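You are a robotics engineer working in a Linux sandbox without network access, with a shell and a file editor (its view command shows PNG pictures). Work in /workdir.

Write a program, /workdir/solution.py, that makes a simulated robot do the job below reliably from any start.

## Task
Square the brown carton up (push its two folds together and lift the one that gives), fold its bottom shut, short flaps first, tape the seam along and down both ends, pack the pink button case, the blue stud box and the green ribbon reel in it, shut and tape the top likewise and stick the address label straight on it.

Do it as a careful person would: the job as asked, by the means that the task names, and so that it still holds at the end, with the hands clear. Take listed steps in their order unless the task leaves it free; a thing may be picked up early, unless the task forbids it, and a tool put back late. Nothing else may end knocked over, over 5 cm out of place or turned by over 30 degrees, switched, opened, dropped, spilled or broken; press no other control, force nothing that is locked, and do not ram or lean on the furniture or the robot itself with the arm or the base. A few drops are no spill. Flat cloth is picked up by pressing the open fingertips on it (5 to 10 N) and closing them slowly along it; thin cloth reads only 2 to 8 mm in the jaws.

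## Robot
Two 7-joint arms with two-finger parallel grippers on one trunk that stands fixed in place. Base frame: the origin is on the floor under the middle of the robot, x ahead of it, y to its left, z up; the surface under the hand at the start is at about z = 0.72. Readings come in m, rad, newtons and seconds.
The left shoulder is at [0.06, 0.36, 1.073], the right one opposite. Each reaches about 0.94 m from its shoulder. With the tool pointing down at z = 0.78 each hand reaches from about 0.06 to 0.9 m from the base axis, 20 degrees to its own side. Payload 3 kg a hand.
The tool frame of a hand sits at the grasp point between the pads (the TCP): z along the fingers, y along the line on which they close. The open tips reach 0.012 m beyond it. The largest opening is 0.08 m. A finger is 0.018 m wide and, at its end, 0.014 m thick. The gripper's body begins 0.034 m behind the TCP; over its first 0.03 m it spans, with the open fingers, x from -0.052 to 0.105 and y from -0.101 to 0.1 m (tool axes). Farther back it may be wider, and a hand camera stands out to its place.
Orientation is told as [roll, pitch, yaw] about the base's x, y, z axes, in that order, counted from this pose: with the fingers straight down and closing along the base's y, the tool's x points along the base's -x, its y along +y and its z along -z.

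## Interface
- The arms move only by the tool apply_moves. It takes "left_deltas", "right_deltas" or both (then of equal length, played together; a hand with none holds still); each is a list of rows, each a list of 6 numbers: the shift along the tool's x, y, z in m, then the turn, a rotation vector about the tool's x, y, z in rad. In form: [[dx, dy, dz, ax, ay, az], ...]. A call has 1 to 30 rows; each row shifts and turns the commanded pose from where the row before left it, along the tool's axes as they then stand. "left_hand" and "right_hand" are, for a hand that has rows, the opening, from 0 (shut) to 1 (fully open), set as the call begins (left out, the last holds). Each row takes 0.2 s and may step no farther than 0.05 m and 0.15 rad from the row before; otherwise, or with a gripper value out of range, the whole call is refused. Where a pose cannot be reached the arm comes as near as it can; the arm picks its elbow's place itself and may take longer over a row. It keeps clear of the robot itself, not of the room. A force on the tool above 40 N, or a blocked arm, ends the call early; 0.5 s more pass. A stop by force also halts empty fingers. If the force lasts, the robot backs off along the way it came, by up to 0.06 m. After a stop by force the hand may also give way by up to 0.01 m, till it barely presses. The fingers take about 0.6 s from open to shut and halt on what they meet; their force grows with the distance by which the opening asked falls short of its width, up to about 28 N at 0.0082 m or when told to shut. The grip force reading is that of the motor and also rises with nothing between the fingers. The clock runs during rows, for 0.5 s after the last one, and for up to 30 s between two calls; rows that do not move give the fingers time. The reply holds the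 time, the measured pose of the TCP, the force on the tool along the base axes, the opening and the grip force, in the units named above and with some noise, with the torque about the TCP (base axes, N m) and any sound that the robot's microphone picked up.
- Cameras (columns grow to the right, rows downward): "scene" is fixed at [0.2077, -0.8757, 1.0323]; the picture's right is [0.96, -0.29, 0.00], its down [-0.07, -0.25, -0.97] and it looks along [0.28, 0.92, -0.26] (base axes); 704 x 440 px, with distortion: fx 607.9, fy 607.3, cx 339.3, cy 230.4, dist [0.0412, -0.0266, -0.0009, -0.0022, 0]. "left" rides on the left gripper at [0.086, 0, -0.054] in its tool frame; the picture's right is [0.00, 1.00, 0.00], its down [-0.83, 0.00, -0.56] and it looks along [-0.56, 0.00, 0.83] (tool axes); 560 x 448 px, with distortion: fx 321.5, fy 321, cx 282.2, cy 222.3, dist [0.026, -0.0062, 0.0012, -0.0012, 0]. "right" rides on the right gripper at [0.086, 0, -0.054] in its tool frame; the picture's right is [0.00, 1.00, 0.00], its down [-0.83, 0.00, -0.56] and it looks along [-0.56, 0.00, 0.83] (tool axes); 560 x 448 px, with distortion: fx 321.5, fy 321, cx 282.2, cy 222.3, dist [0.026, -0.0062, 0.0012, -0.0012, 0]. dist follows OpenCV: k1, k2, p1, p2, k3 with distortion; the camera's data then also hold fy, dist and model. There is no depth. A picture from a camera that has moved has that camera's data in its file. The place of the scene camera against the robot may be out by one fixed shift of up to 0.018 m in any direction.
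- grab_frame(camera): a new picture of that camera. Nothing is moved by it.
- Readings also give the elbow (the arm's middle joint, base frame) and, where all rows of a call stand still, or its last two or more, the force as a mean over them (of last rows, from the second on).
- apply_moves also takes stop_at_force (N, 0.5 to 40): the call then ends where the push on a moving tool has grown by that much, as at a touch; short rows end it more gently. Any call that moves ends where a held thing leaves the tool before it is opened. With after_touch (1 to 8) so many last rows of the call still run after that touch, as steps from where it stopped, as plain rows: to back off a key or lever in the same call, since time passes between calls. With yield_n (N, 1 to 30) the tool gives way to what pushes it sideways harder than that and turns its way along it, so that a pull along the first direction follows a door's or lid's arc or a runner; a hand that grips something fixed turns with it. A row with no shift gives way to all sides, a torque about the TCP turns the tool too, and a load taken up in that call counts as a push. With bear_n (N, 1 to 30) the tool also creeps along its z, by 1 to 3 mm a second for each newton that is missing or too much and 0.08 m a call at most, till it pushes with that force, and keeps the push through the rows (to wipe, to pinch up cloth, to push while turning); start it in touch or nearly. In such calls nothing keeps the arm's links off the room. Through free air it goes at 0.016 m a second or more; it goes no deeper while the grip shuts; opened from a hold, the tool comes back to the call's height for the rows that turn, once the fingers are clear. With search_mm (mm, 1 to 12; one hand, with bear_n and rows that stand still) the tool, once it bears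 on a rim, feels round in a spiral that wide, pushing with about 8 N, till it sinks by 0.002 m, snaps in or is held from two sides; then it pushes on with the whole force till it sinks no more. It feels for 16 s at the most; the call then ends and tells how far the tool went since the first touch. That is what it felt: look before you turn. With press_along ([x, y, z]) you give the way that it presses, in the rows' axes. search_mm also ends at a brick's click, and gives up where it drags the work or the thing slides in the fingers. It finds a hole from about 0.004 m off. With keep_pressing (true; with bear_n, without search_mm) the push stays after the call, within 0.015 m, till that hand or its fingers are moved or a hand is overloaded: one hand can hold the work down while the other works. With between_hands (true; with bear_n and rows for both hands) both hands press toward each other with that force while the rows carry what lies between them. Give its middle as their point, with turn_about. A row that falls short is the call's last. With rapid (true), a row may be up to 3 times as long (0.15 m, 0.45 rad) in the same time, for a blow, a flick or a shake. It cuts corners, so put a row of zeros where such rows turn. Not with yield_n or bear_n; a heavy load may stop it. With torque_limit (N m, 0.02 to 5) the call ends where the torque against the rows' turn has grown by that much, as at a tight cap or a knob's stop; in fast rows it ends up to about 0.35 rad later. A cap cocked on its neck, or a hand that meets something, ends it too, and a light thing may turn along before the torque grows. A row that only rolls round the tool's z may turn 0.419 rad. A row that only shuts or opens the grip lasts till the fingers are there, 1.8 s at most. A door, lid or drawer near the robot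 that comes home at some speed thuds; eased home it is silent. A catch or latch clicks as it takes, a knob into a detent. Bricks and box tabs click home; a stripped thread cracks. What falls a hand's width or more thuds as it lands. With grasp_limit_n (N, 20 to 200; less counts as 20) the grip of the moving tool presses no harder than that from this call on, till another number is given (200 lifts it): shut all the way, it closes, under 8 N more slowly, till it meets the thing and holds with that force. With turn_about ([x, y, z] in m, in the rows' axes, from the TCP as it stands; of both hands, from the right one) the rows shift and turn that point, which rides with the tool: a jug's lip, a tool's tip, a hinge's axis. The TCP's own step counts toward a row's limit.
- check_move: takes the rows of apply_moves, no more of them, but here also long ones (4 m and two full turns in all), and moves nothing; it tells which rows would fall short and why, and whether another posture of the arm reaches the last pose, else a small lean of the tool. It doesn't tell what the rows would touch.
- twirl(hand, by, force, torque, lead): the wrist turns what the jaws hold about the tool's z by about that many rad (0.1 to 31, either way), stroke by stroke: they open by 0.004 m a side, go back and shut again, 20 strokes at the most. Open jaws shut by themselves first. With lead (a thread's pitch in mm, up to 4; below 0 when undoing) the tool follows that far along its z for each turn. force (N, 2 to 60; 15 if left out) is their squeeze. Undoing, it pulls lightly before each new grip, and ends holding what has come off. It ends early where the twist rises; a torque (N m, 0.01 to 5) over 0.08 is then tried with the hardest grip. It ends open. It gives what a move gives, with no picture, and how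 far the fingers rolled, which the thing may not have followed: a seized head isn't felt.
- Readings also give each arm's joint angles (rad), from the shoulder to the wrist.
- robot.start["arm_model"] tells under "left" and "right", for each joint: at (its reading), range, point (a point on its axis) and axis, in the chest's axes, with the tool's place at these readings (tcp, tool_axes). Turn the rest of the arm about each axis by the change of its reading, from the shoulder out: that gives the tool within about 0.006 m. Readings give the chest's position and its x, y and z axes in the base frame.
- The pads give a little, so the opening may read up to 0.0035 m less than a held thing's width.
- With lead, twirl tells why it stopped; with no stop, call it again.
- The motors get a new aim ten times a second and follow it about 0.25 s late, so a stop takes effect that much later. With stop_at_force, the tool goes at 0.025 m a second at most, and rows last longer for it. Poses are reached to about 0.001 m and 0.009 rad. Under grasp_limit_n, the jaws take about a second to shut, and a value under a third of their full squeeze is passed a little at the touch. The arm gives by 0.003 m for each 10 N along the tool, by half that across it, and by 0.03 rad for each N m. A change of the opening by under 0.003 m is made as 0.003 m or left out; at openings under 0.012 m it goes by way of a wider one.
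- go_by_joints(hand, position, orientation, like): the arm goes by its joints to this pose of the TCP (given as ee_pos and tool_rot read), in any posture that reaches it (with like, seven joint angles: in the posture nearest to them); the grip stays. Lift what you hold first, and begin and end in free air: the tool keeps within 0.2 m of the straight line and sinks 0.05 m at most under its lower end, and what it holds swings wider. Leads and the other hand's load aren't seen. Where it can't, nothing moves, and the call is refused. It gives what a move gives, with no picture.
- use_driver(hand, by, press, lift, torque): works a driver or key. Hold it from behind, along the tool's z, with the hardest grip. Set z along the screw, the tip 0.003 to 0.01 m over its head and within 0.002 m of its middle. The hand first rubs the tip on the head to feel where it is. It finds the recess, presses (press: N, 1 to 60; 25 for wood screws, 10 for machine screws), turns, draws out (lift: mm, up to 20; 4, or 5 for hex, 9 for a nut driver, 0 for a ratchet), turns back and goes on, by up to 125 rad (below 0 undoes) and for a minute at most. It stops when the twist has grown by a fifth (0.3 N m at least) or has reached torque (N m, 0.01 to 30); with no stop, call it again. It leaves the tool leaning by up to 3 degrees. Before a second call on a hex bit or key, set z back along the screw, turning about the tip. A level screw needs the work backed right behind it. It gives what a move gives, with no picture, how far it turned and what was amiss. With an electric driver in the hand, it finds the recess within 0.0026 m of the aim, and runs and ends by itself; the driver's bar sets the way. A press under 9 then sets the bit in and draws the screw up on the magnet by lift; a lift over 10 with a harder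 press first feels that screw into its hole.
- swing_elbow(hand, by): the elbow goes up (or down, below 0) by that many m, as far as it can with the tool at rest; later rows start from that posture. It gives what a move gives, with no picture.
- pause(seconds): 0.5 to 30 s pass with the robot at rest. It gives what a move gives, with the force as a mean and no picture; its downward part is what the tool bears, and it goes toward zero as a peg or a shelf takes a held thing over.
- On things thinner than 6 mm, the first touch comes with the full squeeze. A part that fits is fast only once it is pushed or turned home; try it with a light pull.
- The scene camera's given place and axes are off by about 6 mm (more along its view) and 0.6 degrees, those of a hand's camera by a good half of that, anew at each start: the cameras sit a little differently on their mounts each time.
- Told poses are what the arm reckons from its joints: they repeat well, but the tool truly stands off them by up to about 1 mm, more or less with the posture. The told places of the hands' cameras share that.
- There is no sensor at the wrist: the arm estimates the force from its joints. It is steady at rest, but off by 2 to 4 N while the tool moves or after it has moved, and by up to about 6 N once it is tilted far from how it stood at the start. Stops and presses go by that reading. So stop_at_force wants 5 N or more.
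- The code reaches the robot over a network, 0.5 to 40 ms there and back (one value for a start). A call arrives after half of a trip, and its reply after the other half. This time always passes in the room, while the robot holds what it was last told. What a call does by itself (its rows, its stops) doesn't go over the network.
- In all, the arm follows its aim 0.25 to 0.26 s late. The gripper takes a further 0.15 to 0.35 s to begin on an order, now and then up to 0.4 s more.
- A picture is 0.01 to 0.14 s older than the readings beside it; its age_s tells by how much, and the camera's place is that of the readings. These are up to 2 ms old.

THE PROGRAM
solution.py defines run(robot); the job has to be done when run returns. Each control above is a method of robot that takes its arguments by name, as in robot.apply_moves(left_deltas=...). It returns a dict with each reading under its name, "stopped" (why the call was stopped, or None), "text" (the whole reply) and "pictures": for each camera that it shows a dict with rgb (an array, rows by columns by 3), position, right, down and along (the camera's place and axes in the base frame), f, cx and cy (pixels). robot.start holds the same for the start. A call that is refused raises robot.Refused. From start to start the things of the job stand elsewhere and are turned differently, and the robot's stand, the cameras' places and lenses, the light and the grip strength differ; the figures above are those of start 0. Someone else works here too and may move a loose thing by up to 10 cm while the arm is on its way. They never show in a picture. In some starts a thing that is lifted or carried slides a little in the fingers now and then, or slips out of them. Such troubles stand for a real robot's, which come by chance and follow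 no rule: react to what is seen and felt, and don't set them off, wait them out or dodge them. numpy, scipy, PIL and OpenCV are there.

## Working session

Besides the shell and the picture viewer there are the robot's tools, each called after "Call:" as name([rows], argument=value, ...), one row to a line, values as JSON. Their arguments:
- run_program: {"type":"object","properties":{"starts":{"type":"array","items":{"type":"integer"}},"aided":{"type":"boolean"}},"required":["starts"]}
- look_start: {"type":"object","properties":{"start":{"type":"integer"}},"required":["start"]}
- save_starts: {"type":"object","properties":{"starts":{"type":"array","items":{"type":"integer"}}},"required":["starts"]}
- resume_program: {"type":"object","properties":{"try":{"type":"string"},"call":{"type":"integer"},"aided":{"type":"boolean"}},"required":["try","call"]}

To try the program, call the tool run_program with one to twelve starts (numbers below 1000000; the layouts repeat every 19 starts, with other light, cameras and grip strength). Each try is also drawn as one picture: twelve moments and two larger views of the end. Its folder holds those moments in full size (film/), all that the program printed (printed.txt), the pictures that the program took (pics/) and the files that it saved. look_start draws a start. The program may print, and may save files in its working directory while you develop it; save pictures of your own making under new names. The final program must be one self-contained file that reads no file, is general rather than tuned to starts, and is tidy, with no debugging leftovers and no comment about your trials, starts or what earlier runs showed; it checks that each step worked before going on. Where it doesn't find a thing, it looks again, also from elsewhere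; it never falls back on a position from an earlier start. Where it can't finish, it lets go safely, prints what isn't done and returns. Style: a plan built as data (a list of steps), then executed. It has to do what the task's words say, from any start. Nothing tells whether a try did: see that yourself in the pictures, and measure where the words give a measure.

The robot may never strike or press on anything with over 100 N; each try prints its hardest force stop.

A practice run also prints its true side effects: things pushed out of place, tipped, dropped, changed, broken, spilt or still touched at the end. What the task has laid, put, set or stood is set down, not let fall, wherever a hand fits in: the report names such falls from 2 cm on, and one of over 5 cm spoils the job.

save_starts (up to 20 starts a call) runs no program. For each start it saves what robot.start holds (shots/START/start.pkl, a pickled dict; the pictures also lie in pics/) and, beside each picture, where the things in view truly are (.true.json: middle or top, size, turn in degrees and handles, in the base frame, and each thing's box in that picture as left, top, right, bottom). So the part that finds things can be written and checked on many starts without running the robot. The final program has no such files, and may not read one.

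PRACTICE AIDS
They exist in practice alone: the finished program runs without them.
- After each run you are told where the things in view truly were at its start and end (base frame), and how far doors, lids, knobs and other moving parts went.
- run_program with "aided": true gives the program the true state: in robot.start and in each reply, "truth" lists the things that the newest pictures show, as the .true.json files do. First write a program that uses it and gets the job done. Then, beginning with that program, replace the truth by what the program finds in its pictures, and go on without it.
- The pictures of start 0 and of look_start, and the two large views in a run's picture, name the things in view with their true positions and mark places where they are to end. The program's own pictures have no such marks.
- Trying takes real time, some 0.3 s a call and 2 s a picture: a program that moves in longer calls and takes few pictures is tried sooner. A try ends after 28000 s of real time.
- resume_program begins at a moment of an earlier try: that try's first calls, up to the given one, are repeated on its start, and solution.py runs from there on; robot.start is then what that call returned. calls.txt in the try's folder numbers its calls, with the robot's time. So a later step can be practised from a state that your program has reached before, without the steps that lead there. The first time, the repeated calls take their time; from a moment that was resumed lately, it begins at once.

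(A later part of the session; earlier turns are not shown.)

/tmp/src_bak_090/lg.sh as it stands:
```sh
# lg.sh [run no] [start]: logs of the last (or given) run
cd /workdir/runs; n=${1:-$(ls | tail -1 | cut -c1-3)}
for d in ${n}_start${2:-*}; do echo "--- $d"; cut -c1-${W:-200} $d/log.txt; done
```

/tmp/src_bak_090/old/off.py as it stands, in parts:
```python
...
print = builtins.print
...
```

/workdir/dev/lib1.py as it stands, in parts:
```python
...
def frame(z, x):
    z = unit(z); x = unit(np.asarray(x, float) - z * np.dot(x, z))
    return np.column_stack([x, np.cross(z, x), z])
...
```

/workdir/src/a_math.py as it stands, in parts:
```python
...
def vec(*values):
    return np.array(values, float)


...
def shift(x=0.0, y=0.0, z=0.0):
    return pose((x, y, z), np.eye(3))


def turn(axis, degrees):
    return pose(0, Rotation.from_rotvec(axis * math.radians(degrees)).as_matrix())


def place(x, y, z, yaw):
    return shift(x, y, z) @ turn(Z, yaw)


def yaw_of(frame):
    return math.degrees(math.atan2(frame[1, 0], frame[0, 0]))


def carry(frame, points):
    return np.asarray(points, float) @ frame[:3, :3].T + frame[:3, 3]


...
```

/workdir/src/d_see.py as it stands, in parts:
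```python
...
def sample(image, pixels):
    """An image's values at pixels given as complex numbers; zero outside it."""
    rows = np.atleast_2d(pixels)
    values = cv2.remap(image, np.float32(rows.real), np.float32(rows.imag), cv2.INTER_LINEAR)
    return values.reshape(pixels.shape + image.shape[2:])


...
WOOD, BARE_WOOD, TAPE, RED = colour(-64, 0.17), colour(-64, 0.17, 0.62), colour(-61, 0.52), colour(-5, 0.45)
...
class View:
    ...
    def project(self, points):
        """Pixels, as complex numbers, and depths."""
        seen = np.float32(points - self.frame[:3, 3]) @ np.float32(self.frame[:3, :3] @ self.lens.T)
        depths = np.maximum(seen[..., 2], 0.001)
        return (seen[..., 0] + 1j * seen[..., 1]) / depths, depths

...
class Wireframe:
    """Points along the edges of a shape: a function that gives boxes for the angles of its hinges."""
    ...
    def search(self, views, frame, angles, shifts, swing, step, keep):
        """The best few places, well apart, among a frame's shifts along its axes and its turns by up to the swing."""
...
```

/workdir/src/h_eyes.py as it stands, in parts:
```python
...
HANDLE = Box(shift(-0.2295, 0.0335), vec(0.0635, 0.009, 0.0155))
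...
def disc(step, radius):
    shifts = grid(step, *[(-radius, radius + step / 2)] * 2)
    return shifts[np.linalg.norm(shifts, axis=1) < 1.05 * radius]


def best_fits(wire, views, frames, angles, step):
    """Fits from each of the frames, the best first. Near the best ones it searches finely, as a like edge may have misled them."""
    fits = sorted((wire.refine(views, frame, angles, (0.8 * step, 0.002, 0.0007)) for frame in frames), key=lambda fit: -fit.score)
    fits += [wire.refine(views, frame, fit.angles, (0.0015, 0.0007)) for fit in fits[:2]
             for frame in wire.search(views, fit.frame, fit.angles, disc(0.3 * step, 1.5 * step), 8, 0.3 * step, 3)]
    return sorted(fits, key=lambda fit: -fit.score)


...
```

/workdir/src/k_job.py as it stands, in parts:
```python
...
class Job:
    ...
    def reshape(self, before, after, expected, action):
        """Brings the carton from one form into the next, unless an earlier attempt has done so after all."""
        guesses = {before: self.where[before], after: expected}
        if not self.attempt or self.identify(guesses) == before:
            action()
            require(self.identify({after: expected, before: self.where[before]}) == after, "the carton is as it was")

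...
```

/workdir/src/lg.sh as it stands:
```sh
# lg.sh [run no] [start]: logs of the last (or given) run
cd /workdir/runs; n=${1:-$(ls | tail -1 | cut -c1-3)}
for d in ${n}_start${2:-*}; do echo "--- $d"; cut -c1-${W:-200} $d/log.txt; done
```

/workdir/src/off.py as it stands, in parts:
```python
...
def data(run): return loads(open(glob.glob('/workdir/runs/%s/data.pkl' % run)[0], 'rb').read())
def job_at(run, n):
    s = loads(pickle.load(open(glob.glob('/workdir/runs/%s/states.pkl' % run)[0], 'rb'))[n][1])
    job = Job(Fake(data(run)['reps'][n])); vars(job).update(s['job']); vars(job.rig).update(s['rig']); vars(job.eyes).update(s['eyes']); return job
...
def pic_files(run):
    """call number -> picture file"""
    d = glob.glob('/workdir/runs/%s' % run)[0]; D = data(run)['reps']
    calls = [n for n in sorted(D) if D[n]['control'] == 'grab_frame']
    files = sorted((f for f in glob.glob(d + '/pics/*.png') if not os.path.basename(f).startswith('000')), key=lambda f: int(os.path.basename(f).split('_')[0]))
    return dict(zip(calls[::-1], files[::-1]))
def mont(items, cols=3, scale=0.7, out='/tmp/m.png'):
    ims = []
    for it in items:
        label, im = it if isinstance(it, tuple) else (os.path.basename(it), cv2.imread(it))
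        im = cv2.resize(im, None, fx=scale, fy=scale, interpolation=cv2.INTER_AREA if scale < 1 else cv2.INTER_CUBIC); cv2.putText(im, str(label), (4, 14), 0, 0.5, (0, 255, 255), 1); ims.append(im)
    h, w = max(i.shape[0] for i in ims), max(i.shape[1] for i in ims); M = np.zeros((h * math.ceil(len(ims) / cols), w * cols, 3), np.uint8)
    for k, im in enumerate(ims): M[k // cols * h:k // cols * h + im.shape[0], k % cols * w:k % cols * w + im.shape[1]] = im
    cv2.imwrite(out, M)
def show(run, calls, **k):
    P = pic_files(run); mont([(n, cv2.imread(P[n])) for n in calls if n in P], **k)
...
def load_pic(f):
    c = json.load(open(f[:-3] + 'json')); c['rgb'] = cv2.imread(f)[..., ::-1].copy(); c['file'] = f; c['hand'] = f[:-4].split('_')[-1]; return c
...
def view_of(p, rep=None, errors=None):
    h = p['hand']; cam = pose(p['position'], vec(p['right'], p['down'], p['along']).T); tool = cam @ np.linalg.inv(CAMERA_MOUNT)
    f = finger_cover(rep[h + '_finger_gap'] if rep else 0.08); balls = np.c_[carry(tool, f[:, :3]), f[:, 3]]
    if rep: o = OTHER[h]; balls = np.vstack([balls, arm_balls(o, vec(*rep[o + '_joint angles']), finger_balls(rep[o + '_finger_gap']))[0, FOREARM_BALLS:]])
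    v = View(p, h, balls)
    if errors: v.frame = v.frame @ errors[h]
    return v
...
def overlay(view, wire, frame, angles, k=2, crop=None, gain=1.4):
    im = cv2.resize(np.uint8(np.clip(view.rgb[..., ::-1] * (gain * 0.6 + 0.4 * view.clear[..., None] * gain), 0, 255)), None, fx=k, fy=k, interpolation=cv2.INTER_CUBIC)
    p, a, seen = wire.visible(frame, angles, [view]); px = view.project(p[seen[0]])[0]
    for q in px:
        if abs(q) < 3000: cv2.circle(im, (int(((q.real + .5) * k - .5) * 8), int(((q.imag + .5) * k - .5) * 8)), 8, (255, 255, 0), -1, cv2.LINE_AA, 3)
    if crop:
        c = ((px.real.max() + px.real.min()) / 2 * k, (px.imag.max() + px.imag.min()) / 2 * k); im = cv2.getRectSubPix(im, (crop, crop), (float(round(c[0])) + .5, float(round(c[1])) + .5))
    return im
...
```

```bash
cd /workdir/src; cat off.py; cat dry.py; cat dry.sh; W=170 bash lg.sh 111 74 | tail -45
```

```text
"""offline helpers: exec(open('/workdir/src/off.py').read())"""
import os, sys, builtins, pickle, glob, time
os.makedirs('/tmp/off', exist_ok=True); os.chdir('/tmp/off')
for f in sorted(glob.glob('/workdir/src/[a-w]_*.py')): exec(compile(open(f).read(), f, 'exec'))
np.set_printoptions(precision=4, suppress=True, linewidth=160)
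def fm(v, k=3): return ' '.join('%.*f' % (k, x) for x in np.ravel(v))
class Fake:
    class Refused(Exception): pass
    def __init__(s, start): s.start = start
def rig_at(run, n):
    d = glob.glob('/workdir/runs/%s*' % run)[0]
    return Rig(Fake(pickle.load(open(d + '/reps.pkl', 'rb'))[n]))
TRUTH = pickle.load(open('/workdir/src/truth19.pkl', 'rb'))
def truth_room(rig, L):
    rig.obstacles['table'] = [Box(shift(L[0] - 0.2, L[1] - 0.6, 0.62), vec(0.29, 1.01, 0.1))]
    rig.obstacles['leaflet'] = leaflet_boxes(shift(L[0] - 0.098, L[1], 0.72))
    rig.obstacles['clutter'] = [Box(shift(L[0] + x, L[1] + y, 0.72), vec(0.022, 0.022, 0.11)) for x, y in ((-0.161, -0.408), (-0.241, -0.45), (-0.161, -0.493))]
def true_frames(T):
    F = lambda n, z, a=0: place(*T[n]['centre'][:2], z, T[n]['yaw'] + a)
    out = {n: F(n, 0.72 + h[2]) for n, h in GOODS.items() if n in T}
    if 'red tape gun' in T: out['gun'] = F('red tape gun', 0.749) @ shift(0.1415, -0.0505)
    if 'address label' in T: out['label'] = F('address label', 0.795, 90)
    if 'brown carton' in T: out['flat'] = F('brown carton', 0.72, 90)
    return out
def fake_rig(st):
    rig = rig_at('078', 520); T = TRUTH[st]
    for h in HANDS: rig.reading[h + '_joint angles'] = list(REST); rig.aim[h] = tool_pose(h, REST); rig.reading[h + '_finger_gap'] = 0.08
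    rig.L = T['leaflet']['centre']; truth_room(rig, rig.L); rig.F = true_frames(T)
    rig.obstacles['gun'] = gun_boxes(rig.F['gun']); rig.obstacles['feeder'] = feeder_boxes(rig.F['label'])
    return rig
def explain(rig, motion, keep=()):
    if motion is None: return 'unreachable'
    room, goals = rig.rate(motion, keep); work = motion.work; paths = paths_of(motion.legs)
    if goals is None: return 'unreachable'
    steps = subdivide({h: p[0] for h, p in paths.items()}, paths, 0.03, 0.14); out = []; B = {}
    for h in paths:
        on = subdivide({h: paths[h][-1]}, {h: motion.onward.get(h, paths[h][-1:])}, 0.03, 0.14)[h]
        q = follow(h, goals.get(h, rig.joints(h)), steps[h] + on)[0]; b = rig.balls(h, q, rig.widest(h, motion)); n = len(b); B[h] = b[:len(steps[h]) + 1]
        for name, boxes in rig.obstacles.items():
            hi = WRIST_BALLS if name in work else ARM_BALLS + len(HAND_BALLS) if (name == 'table' and work) else b.shape[1]
            g = box_gap(b[:, BASE_BALLS:hi, None], boxes); k = np.unravel_index(g.argmin(), g.shape); out.append((g.min(), '%s:%s b%d @%d%%' % (h[0], name, k[1] + BASE_BALLS, 100 * k[0] / n)))
        g = own_gap(b); out.append((g.min(), '%s:own @%d%%' % (h[0], 100 * g.argmin() / n)))
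        mg = joint_margin(q).min(); sw = np.abs(np.diff(q, axis=0)).max(); extra = locals().get('extra', '') + (' [%s m%.2f s%.1f]' % (h[0], mg, sw) if mg < 0.1 or sw > 0.5 else '')
    if len(paths) == 2: g = ball_gap(B['left'], B['right']) - ARMS_APART; out.append((g.min(), 'arms @%d%%' % (100 * g.argmin() / len(g))))
    return '; '.join('%d %s' % (1000 * g, t) for g, t in sorted(out)[:2]) + extra
def ev(rig, boxes, motions, gun=False, **k):
    rig.obstacles['carton'] = boxes; g = rig.obstacles['gun']
    if gun: rig.load['right'] = load_balls('tape gun', GUN_GRIP); del rig.obstacles['gun']; rig.reading['right_finger_gap'] = 0.022
    r, q, m = rig.choose(motions, **k); rig.last = (m, explain(rig, m) if getattr(rig, 'loud', 0) else '')
    rig.load['right'] = NOTHING; rig.obstacles['gun'] = g; rig.reading['right_finger_gap'] = 0.08
    return r
def sv(rig, c, f, *a, **k): return ev(rig, standing_boxes(c), f(c, *a), **k)
def ogrid(title, xs, ys, fs):
    print(title, '  cols y =', fm(ys, 2))
    for x in xs: print('  x=%.2f ' % x + ' | '.join(' '.join(('%3d' % max(-99, 1000 * r) if r > -0.9 else '  .') for r in (f(x, y) for y in ys)) for f in fs), flush=True)
class _U(pickle.Unpickler):
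    def persistent_load(self, i): return None if i[0] == 'rig' else globals()[i[0]](*i[1])
import io
def loads(b): return _U(io.BytesIO(b)).load()
def data(run): return loads(open(glob.glob('/workdir/runs/%s/data.pkl' % run)[0], 'rb').read())
def job_at(run, n):
    s = loads(pickle.load(open(glob.glob('/workdir/runs/%s/states.pkl' % run)[0], 'rb'))[n][1])
    job = Job(Fake(data(run)['reps'][n])); vars(job).update(s['job']); vars(job.rig).update(s['rig']); vars(job.eyes).update(s['eyes']); return job
def trace(run, a, b, hands=HANDS, frame=None):
    D = data(run)['reps']
    for n in range(a, b + 1):
        r = D[n]
        if r['control'] == 'grab_frame': continue
        for h in hands:
            aim = D[n + 1]['aim'][h] if n + 1 in D else r['aim'][h]; p = vec(*r[h + '_ee_pos'])
            print(n, r['control'][:5], 't=%.1f' % r['t'], h[0], 'p', fm(p, 4), 'e', fm((p - aim[:3, 3]) * 1000, 1), 'F', fm(r[h + '_wrist_force'], 1), 'g', r[h + '_finger_gap'], 'q', fm(r[h + '_joint angles'], 2) if joint_margin(vec(*r[h + '_joint angles'])) < 0.15 else '')
def pic_files(run):
    """call number -> picture file"""
    d = glob.glob('/workdir/runs/%s' % run)[0]; D = data(run)['reps']
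    calls = [n for n in sorted(D) if D[n]['control'] == 'grab_frame']
    files = sorted((f for f in glob.glob(d + '/pics/*.png') if not os.path.basename(f).startswith('000')), key=lambda f: int(os.path.basename(f).split('_')[0]))
    return dict(zip(calls[::-1], files[::-1]))
def mont(items, cols=3, scale=0.7, out='/tmp/m.png'):
    ims = []
    for it in items:
        label, im = it if isinstance(it, tuple) else (os.path.basename(it), cv2.imread(it))
        im = cv2.resize(im, None, fx=scale, fy=scale, interpolation=cv2.INTER_AREA if scale < 1 else cv2.INTER_CUBIC); cv2.putText(im, str(label), (4, 14), 0, 0.5, (0, 255, 255), 1); ims.append(im)
    h, w = max(i.shape[0] for i in ims), max(i.shape[1] for i in ims); M = np.zeros((h * math.ceil(len(ims) / cols), w * cols, 3), np.uint8)
    for k, im in enumerate(ims): M[k // cols * h:k // cols * h + im.shape[0], k % cols * w:k % cols * w + im.shape[1]] = im
    cv2.imwrite(out, M)
def show(run, calls, **k):
    P = pic_files(run); mont([(n, cv2.imread(P[n])) for n in calls if n in P], **k)
import json
def load_pic(f):
    c = json.load(open(f[:-3] + 'json')); c['rgb'] = cv2.imread(f)[..., ::-1].copy(); c['file'] = f; c['hand'] = f[:-4].split('_')[-1]; return c
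def survey_pics(st):
    d = glob.glob('/workdir/runs/07[01]_start%d' % st)[0]
    return [load_pic(f) for f in sorted(glob.glob(d + '/pics/*.png')) if not os.path.basename(f).startswith('000')]
def view_of(p, rep=None, errors=None):
    h = p['hand']; cam = pose(p['position'], vec(p['right'], p['down'], p['along']).T); tool = cam @ np.linalg.inv(CAMERA_MOUNT)
    f = finger_cover(rep[h + '_finger_gap'] if rep else 0.08); balls = np.c_[carry(tool, f[:, :3]), f[:, 3]]
    if rep: o = OTHER[h]; balls = np.vstack([balls, arm_balls(o, vec(*rep[o + '_joint angles']), finger_balls(rep[o + '_finger_gap']))[0, FOREARM_BALLS:]])
    v = View(p, h, balls)
    if errors: v.frame = v.frame @ errors[h]
    return v
class Run:
    def __init__(s, name):
        s.name = name; s.D = data(name); s.P = pic_files(name); f = '/tmp/off/cal_%s.pkl' % name
        if not os.path.exists(f): pickle.dump(mount_errors([view_of(load_pic(s.P[n]), s.D['reps'][n]) for n in sorted(s.P)[:6]]), open(f, 'wb'))
        s.errors = pickle.load(open(f, 'rb'))
    def views(s, calls): return [view_of(load_pic(s.P[n]), s.D['reps'][n], s.errors) for n in calls]
def overlay(view, wire, frame, angles, k=2, crop=None, gain=1.4):
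    im = cv2.resize(np.uint8(np.clip(view.rgb[..., ::-1] * (gain * 0.6 + 0.4 * view.clear[..., None] * gain), 0, 255)), None, fx=k, fy=k, interpolation=cv2.INTER_CUBIC)
    p, a, seen = wire.visible(frame, angles, [view]); px = view.project(p[seen[0]])[0]
    for q in px:
        if abs(q) < 3000: cv2.circle(im, (int(((q.real + .5) * k - .5) * 8), int(((q.imag + .5) * k - .5) * 8)), 8, (255, 255, 0), -1, cv2.LINE_AA, 3)
    if crop:
        c = ((px.real.max() + px.real.min()) / 2 * k, (px.imag.max() + px.imag.min()) / 2 * k); im = cv2.getRectSubPix(im, (crop, crop), (float(round(c[0])) + .5, float(round(c[1])) + .5))
    return im
def surveyed(run, k=0):
    """a Job after the survey of a run, without the places"""
    f = '/tmp/off/sv_%s_%d.pkl' % (run, k); D = data(run); P = pic_files(run); calls = sorted(P)[9 * k:9 * k + 9]
    job = Job(Fake(D['reps'][calls[-1]]))
    if not os.path.exists(f):
        job.eyes.sweep = lambda **_: [view_of(load_pic(P[n]), D['reps'][n]) for n in calls]
        found = job.eyes.survey(0); pickle.dump((found, {n: [tuple(b) for b in bs] for n, bs in job.rig.obstacles.items()}, job.eyes.table), open(f, 'wb'))
    found, obs, job.eyes.table = pickle.load(open(f, 'rb')); job.rig.obstacles = {n: [Box(*b) for b in bs] for n, bs in obs.items()}
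    for n, s in found.items(): job.note(n, s)
    for h in HANDS: job.rig.reading[h + '_joint angles'] = list(REST); job.rig.aim[h] = tool_pose(h, REST)
    return job
def layout_job(st):
    """a Job after a survey from the pictures of 070/071, with true cones"""
    f = '/tmp/off/lay_%d.pkl' % st
    if not os.path.exists(f):
        P = survey_pics(st); V = [view_of(P[k]) for k in (0, 1, 2, 4, 5, 6)]; E = pickle.load(open('/tmp/off/cal_s%d.pkl' % st, 'rb'))
        for v in V: v.frame = v.frame @ E[v.hand]
        t = table_corner(V); pickle.dump((t, {n: discover(n, V, t) for n in SIGNS}), open(f, 'wb'))
    table, found = pickle.load(open(f, 'rb')); rig = fake_rig(st); job = Job(rig.robot); job.rig = job.eyes.rig = rig; job.eyes.table = table
    rig.obstacles.update(table=table_boxes(table), wall=wall_boxes(table), leaflet=leaflet_boxes(found.pop('leaflet')))
    rig.obstacles['clutter'] += [Box(shift(rig.L[0] + x, rig.L[1] + y, 0.72), vec(0.025, 0.025, 0.012)) for x, y in ((-0.331, -0.412), (-0.326, -0.5), (-0.406, -0.46))]
    for n, s in found.items(): job.note(n, s)
    return job
def tape_trace(run, a, b=None):
    DD = data(run); D = DD['reps']; S = pickle.load(open('/workdir/runs/%s/states.pkl' % run, 'rb')); n0 = max(k for k in S if k <= a); L = np.linalg.inv(lid(loads(S[n0][1])['job']['where']['carton']))
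    T = lambda r: pose(r['right_ee_pos'], Rotation.from_euler('xyz', r['right_tool_rot']).as_matrix()) @ DOWN
    lk = [l for l in DD['looks'] if l[1] == 'held gun' and n0 < l[2][0]][0]; grip = turn(X, 90) @ np.linalg.inv(lk[5].frame) @ T(D[lk[2][0]])
    for n in range(a + 1, (b or min(k for k in [*S, max(D)] if k > a)) + 1):
        r = D[n]
        if r['control'] != 'apply_moves' or n + 1 not in D: continue
        g = L @ T(r) @ np.linalg.inv(grip); ga = L @ D[n + 1]['aim']['right'] @ np.linalg.inv(grip); new = n - 1 not in D or r.get('heard') is not D[n - 1].get('heard')
        print(n, 'roller', fm(g[:3, 3] * 1000, 0), 'aim', fm(ga[1:3, 3] * 1000, 0), 'slope %.0f' % math.degrees(math.atan2(-g[2, 0], g[1, 0])), 'F', fm(L[:3, :3] @ r['right_wrist_force'], 0), 'g', r['right_finger_gap'], 'FL', fm(L[:3, :3] @ r['left_wrist_force'], 0), r.get('heard', '') if new else '')
"""dry run of the whole job on kinematics: python3 dry.py layouts...  (a layout >= 100 is a jittered one)"""
exec(open('/workdir/src/off.py').read())
import traceback
class Sim:
    class Refused(Exception): pass
    def __init__(s, rig):
        s.rig = rig; s.q = {h: rig.joints(h) for h in HANDS}; s.aim = {h: tool_pose(h, s.q[h]) for h in HANDS}; s.g = dict.fromkeys(HANDS, 0.08); s.width = 0; s.n = 0; s.worst = (1, '')
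    def rep(s, **k):
        s.n += 1; r = dict(stopped=None, text='', heard='rip,' * 6 + ('snap' if s.n % 2 else 'rip'))
        for h in HANDS:
            t = tool_pose(h, s.q[h]); r.update({h + '_ee_pos': t[:3, 3], h + '_tool_rot': Rotation.from_matrix((t @ DOWN)[:3, :3]).as_euler('xyz'), h + '_joint angles': s.q[h], h + '_finger_gap': s.g[h], h + '_wrist_force': (0, 10 * SIDE[h], 0)})
        return r | k
    def pause(s, seconds): return s.rep()
    def go_by_joints(s, hand, position, like, orientation):
        s.q[hand] = vec(*like) + 0.0; s.aim[hand] = tool_pose(hand, s.q[hand]); return s.rep()
    def apply_moves(s, **a):
        for h in HANDS:
            if h + '_hand' in a: s.g[h] = a[h + '_hand'] * FULL_GAP or s.width
            for row in a.get(h + '_deltas', ()):
                s.aim[h] = s.aim[h] @ pose(row[:3], Rotation.from_rotvec(row[3:]).as_matrix()); w = follow(h, s.q[h], [s.aim[h]] * 2)
                if not len(w): s.aim[h] = tool_pose(h, s.q[h]); return s.rep(text='out of reach')
                s.q[h] = w[0, -1]
        g = ball_gap(*(s.rig.balls(h, s.q[h], s.g[h]) for h in HANDS))[0]
        if g < s.worst[0]: s.worst = (g, s.step)
        return s.rep()
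recognise = lambda name, views, guess, **k: (1.0, guess)
is_gone = lambda *a: False
tape_shares = lambda *a: [1]
tint_shares = lambda *a: np.ma.zeros(3)
place_inside = lambda name, *a: 0.05 * Job.end
Eyes.view = lambda s, h: None
_handle, _set_down, _choose, _tp = Job.handle, Job.set_down, Rig.choose, Rig.take_postures
def handle(s, name, legs): s.rig.robot.width = WIDTHS.get(name, 0); return _handle(s, name, legs)
def set_down(s, *a): Job.end = _set_down(s, *a); return Job.end
Job.handle, Job.set_down = handle, set_down
_prepare = Rig.prepare
def choose(s, *a, **k): r = _choose(s, *a, **k); s.last = r; return r
def prepare(s, *a, **k):
    try: return _prepare(s, *a, **k)
    finally:
        if s.last[0] < 0.008: OUT.append('%s:room %d%s' % (s.robot.step, 1000 * s.last[0], ' (%s %s)' % (sys._getframe(1).f_code.co_name, explain(s, s.last[2], k.get('keep', ()))) if s.last[0] < 0 else ''))
def tp(s, goals):
    t = time.process_time()
    try: _tp(s, goals)
    finally:
        if time.process_time() - t > 4: OUT.append('%s:route %.0fs' % (s.robot.step, time.process_time() - t))
Rig.choose, Rig.prepare, Rig.take_postures = choose, prepare, tp
def jitter(job, seed):
    """things moved about as between the layouts"""
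    R = np.random.default_rng(seed); rig = job.rig; P = Planner(rig); old = dict(job.where)
    for _ in range(5000):
        for n, f in old.items():
            d = 0.04 if n in GOODS else 0.02
            job.note(n, place(*(f[:3, 3] + (*R.uniform(-d, d, 2), 0)), yaw_of(f) + R.uniform(-1, 1) * (180 if n in GOODS else 6)))
        keys = [SIGHTS[n].obstacle for n in old]
        if all(box_gap(surface_points(rig.obstacles[k], 0.01), rig.boxes((k, 'table'))) > (0.018 if k in GOODS else 0.002) for k in keys) and all(P.margin(rig.obstacles[k]) > -0.5 and box_gap(np.r_[job.where[k][:3, 3] - (0, 0, 0.1), 0][None], rig.obstacles['table']) < -0.04 for k in GOODS): return
    for n, f in old.items(): job.note(n, f)
    OUT.append('nojitter')
def dry(st, stop=99):
    global OUT; OUT = []
    job = layout_job(st % 19 if st < 100 else (st - 100) % 19); rig = job.rig; sim = rig.robot = Sim(rig); rig.reading.update(sim.rep()); t0 = time.process_time(); rig.random = np.random.default_rng(st)
    if st >= 100: jitter(job, st)
    def survey(job):
        job.gun_rest = job.where['tape gun']; pf = '/tmp/off/places_%d.pkl' % st
        if os.environ.get('PLAN') or not os.path.exists(pf):
            pl, swept = Planner(rig).places(*(job.where[name] for name in ("flat carton", "tape gun", "label"))); pickle.dump((tuple(pl), swept), open(pf, 'wb'))
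        pl, job.swept = pickle.load(open(pf, 'rb')); job.places = Places(*pl); OUT.append('%s %d %.0fs' % (fm(pl[1][:2, 3]), yaw_of(pl[1]), time.process_time() - t0))
    for i, step in enumerate(PLAN[:stop]):
        sim.step = i
        try: survey(job) if i == 0 else step.action(job, *step.arguments)
        except Trouble as e: OUT.append('%d FAIL %s' % (i, e)); job.failed = True; break
    print(st, '%.0fs' % (time.process_time() - t0), 'arms %d@%s' % (1000 * sim.worst[0], sim.worst[1]), '|', '; '.join(OUT), flush=True)
    return job
if __name__ == '__main__' and len(sys.argv) > 1:
    for st in sys.argv[1:]: dry(int(st))
# dry.sh layouts...
printf "%s\n" "$@" | OMP_NUM_THREADS=1 xargs -P2 -n1 python3 /workdir/src/dry.py 2>&1 | sort -n | cut -c1-260
== 19 @570 t=1104 (1948s) fold the long top flaps down
   find 593 carton s0.24/0.87 off 5 1 -0.2 47 47 88 87 89  
== 20 @593 t=1154 (2016s) take the tape gun
   find 599 tape s0.46/0.30 off 1 1 -0.0   
   STOP 609 stopped in row 10 (right hand): the held thing left the tool; the commanded pose is now the measured one
Could not take the tape gun: stopped in row 10 (right hand): the held thing left the tool; the commanded pose is now the measured one
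== 20 @609 t=1183 (2053s) take the tape gun
   find 620 carton s0.25/0.97 off -0 0 0.0 47 46 88 87 89  
   find 625 tape s0.17/0.06 off -4 -77 17.2  NONE 
   find 628 tape s0.15/0.09 off -5 -76 17.6  NONE 
   find 631 tape s0.15/0.12 off -4 -79 17.2  NONE 
   discover tape gun None 
Could not take the tape gun: the tape gun is not to be seen
== 20 @657 t=1248 (2143s) take the tape gun
   find 662 carton s0.27/1.09 off 1 -0 -0.1 48 46 88 87 89  
   find 666 tape s0.19/0.07 off -4 -78 17.1   
   room 667 6
   confirm 669 tape s0.10/0.00 off -31 -86 -19.6  NONE 
   find 673 tape s0.19/0.08 off -17 -3 -0.3   
   room 674 6
   confirm 676 tape s0.09/-0.01 off 31 1 0.2  NONE 
   find 680 tape s0.18/0.07 off 1 0 -0.0   
   room 681 6
== 21 @687 t=1300 (2204s) tape the top
   find 695 held s0.49/0.16 off 14 -34 -9.0   
   DAB 717 0.123 -0.043 106.000 5 [] 22.2 0.022
   DAB 728 0.123 -0.014 106.000 5 [] 22.3 0.022
Could not tape the top: the roller doesn't lay tape on the lid
   find 740 carton s0.26/0.48 off -3 -3 -2.0 48 47 86 87 89  
   room 740 -9
Could not let go: there is no room for the hands
== 20 @740 t=1396 (2420s) take the tape gun
   room 740 -1000
Could not take the tape gun: there is no room for the hands
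   find 745 carton s0.25/0.48 off 0 -0 -0.0 48 48 86 86 89  
   room 745 -9
Could not let go: there is no room for the hands
== 20 @745 t=1404 (2436s) take the tape gun
   room 745 -1000
Could not take the tape gun: there is no room for the hands
   find 750 carton s0.26/0.51 off 0 0 0.0 48 48 86 86 89  
   room 750 -9
Could not let go: there is no room for the hands
Not done: take the tape gun; tape the top; put the tape gun back; check the top tape; peel the label off; lay the label on the carton; press the label down
== end @753 t=1419 (2467s) cpu 265 {'go_by_joints': 890, 'apply_moves': 764, 'grab_frame': 130, 'pause': 99}
```

```bash
cd /workdir/src; cat > /tmp/a.py <<'E'
exec(open('/workdir/src/off.py').read())
show('111_start74', [599, 625, 628, 631, 666, 669], cols=3, scale=0.9)
D = data('111_start74')
for n in (599, 625, 666):
    print(n, D['truths'][n].get('red tape gun'))
E
python3 /tmp/a.py; grep -h "held" ../runs/111_*/log.txt | grep find | head -30
```

```text
599 None
625 None
666 None
   find 236 held s0.45/0.09 off -2 -1 -0.0   
   find 549 held s0.47/0.10 off -1 0 0.1   
   find 188 held s0.50/0.11 off -0 -1 -0.0   
   find 506 held s0.50/0.10 off -1 -2 -0.1   
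   find 217 held s0.51/0.10 off 0 -0 0.1   
   find 540 held s0.50/0.10 off 2 -0 0.0   
   find 186 held s0.52/0.10 off -0 0 0.0   
   find 522 held s0.52/0.10 off -1 -1 -0.2   
   find 201 held s0.54/0.10 off -0 -2 -0.2   
   find 561 held s0.54/0.10 off -0 -2 -0.0   
   find 186 held s0.51/0.10 off -1 -2 -0.2   
   find 514 held s0.53/0.11 off -2 -1 0.1   
   find 224 held s0.52/0.10 off 0 1 0.1   
   find 569 held s0.54/0.11 off -0 0 0.1   
   find 183 held s0.56/0.10 off -1 1 0.4   
   find 487 held s0.54/0.10 off -0 1 0.2   
   find 227 held s0.51/0.11 off -1 -2 -0.2   
   find 550 held s0.52/0.11 off -1 -3 -0.3   
   find 208 held s0.51/0.11 off -3 -1 -0.0   
   find 520 held s0.53/0.11 off -4 -2 -0.2   
   find 585 held s0.53/0.11 off -3 -1 -0.2   
   find 228 held s0.54/0.11 off 0 -0 -0.0   
   find 695 held s0.49/0.16 off 14 -34 -9.0   
   find 207 held s0.49/0.10 off 2 -1 -0.3   
   find 537 held s0.51/0.10 off -0 -1 -0.3   
```

View /tmp/m.png

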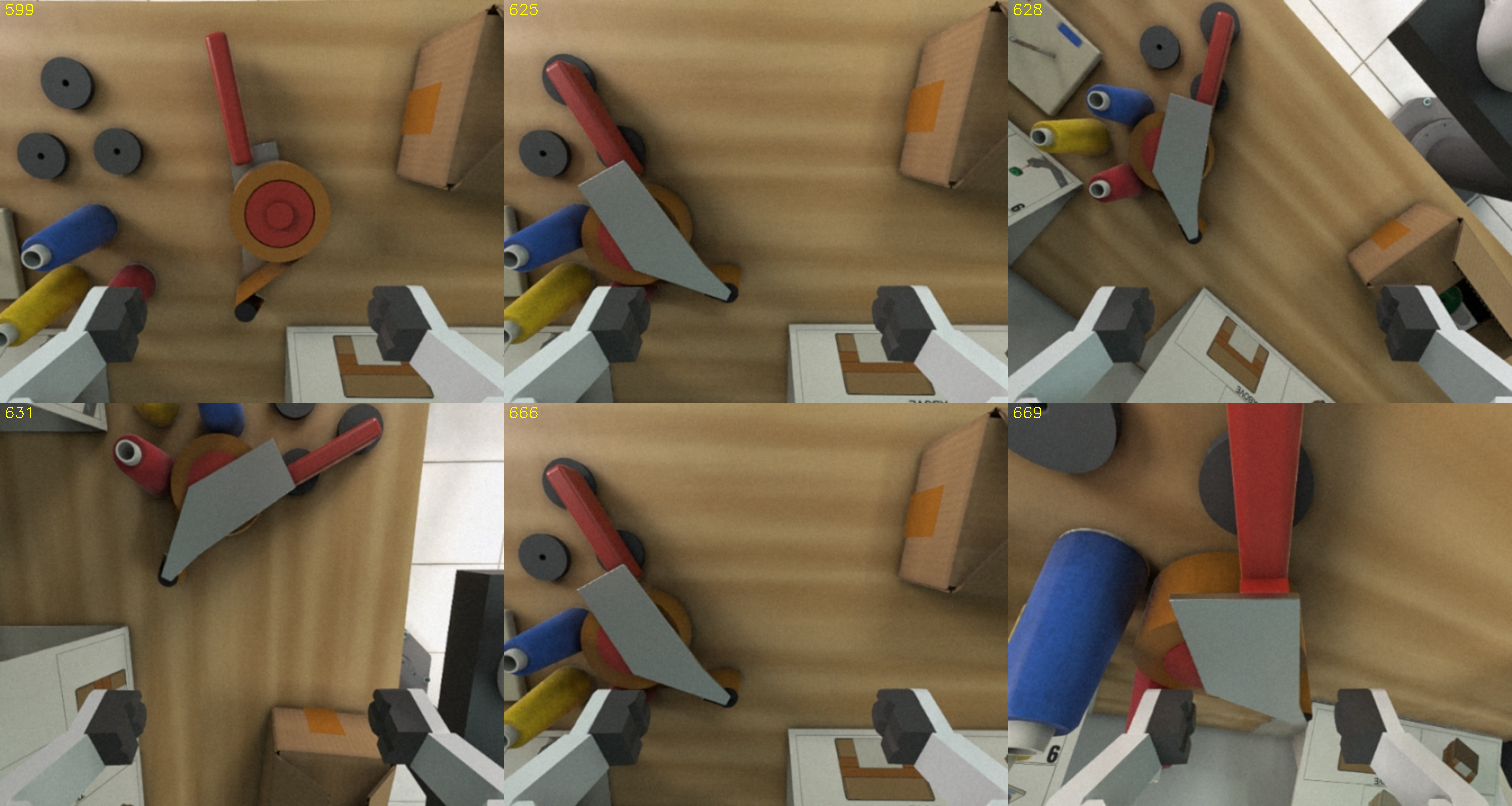

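```bash
cd /workdir/src; cat > /tmp/a.py <<'E'
exec(open('/workdir/src/off.py').read())
run='111_start74'; D = data(run); P = pic_files(run); job = job_at(run, 593); E = job.eyes.errors
V = [view_of(load_pic(P[n]), D['reps'][n], E) for n in (625, 628, 631)]
px = [[(625,160),(578,186),(630,266),(729,301),(733,290),(683,243)], [(1213,106),(1171,93),(1153,168),(1189,239),(1197,237),(1199,190)], [(296,486),(273,438),(193,484),(161,577),(170,581),(222,533)]]
off = [(504,0),(1008,0),(0,403)]
pts = []
for k in range(6):
    A = np.zeros((3,3)); b = np.zeros(3)
    for v, p, o, n in zip(V, px, off, (625,628,631)):
        q = (vec(*p[k]) - o + 0.5) / 0.9 - 0.5; c = load_pic(P[n])
        u = cv2.undistortPoints(q.reshape(1,1,2), v.lens, vec(*c['dist'])).ravel()
        d = v.frame[:3,:3] @ np.r_[u,1]; d /= np.linalg.norm(d); M = np.eye(3) - np.outer(d,d); A += M; b += M @ v.frame[:3,3]
    pts.append(np.linalg.solve(A,b))
pts = np.array(pts); print(pts)
w = Wireframe(lambda _: [HANDLE], vec(), RED); g = job.where['tape gun']; print(g)
fr = list(w.search(V, g, vec(), disc(0.005, 0.13), 40, 0.005, 6)); f = best_fits(w, V, fr, vec(), 0.005)[0]; print(f.score, f.support, f.frame[:3,3], yaw_of(f.frame))
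FLIP = shift(y=0.067) @ turn(X, 180)
print(carry(np.linalg.inv(f.frame @ FLIP), pts))
mont([(k, overlay(v, w, f.frame, vec(), 1)) for k, v in enumerate(V)], scale=0.9)
E
python3 /tmp/a.py
```

```text
[[ 0.4201 -0.596   0.773 ]
 [ 0.4462 -0.6436  0.7777]
 [ 0.5333 -0.5973  0.7823]
 [ 0.5789 -0.4949  0.7746]
 [ 0.5697 -0.4894  0.7693]
 [ 0.5053 -0.5386  0.7923]]
[[ 0.981  -0.194   0.      0.5905]
 [ 0.194   0.981   0.     -0.4763]
 [ 0.      0.      1.      0.749 ]
 [ 0.      0.      0.      1.    ]]
0.04048972320556641 0.12601276879171724 [ 0.59   -0.5255  0.749 ] 34.363274321569946
[[-0.18    0.0292 -0.024 ]
 [-0.1854  0.0832 -0.0287]
 [-0.0874  0.0942 -0.0333]
 [ 0.0081  0.0354 -0.0256]
 [ 0.0036  0.0258 -0.0203]
 [-0.0774  0.03   -0.0433]]
```

View /tmp/m.png

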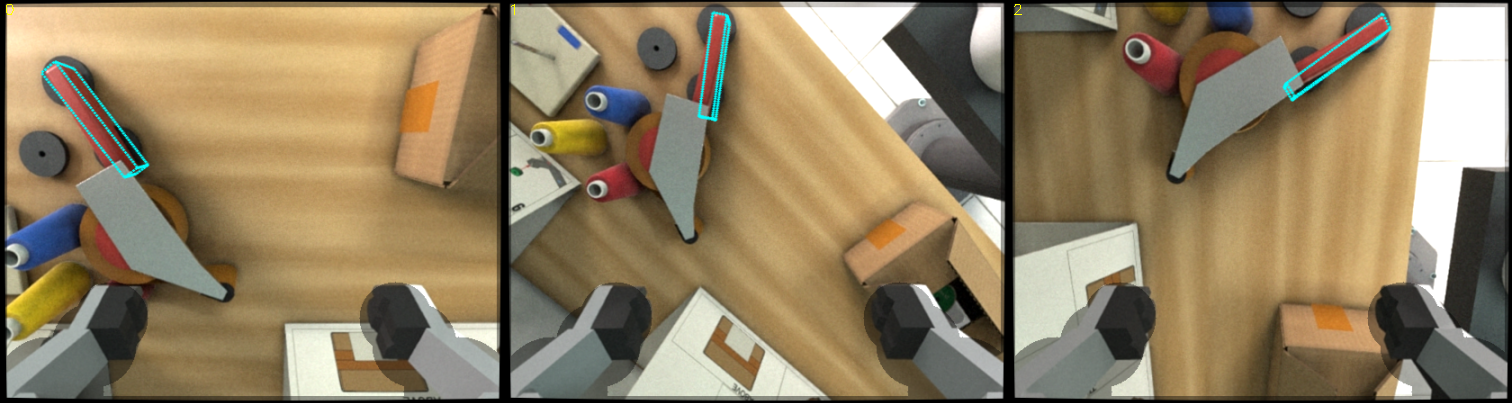

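```bash
cd /workdir/src; cat >> /tmp/a.py <<'E'
def rect(v, F, z):
    xs, ys = np.meshgrid(np.arange(-0.32, 0.04, 0.0005), np.arange(0.13, -0.03, -0.0005))
    p = carry(F, np.stack([xs, ys, np.full_like(xs, z)], -1)); im = sample(v.rgb, v.project(p)[0])[..., ::-1].copy()
    for x in np.arange(-0.3, 0.04, 0.05): cv2.line(im, (int((x + .32) / .0005), 0), (int((x + .32) / .0005), 400), (255, 255, 0), 1)
    for y in (0, 0.05, 0.1): cv2.line(im, (0, int((.13 - y) / .0005)), (800, int((.13 - y) / .0005)), (255, 255, 0), 1)
    return im
F = place(0.574, -0.4925, 0.749, 28.7) @ turn(X, 180)
v0 = view_of(load_pic(P[599]), D['reps'][599], E)
mont([rect(v, F, z) if 0 else (k, rect(v, F, z)) for k, v in enumerate(V) for z in (-0.028, -0.0155)] + [('n', rect(v0, g, z)) for z in (-0.027, 0.0155)], cols=2, scale=0.9)
E
python3 /tmp/a.py >/dev/null
```

```text
(no output)
```

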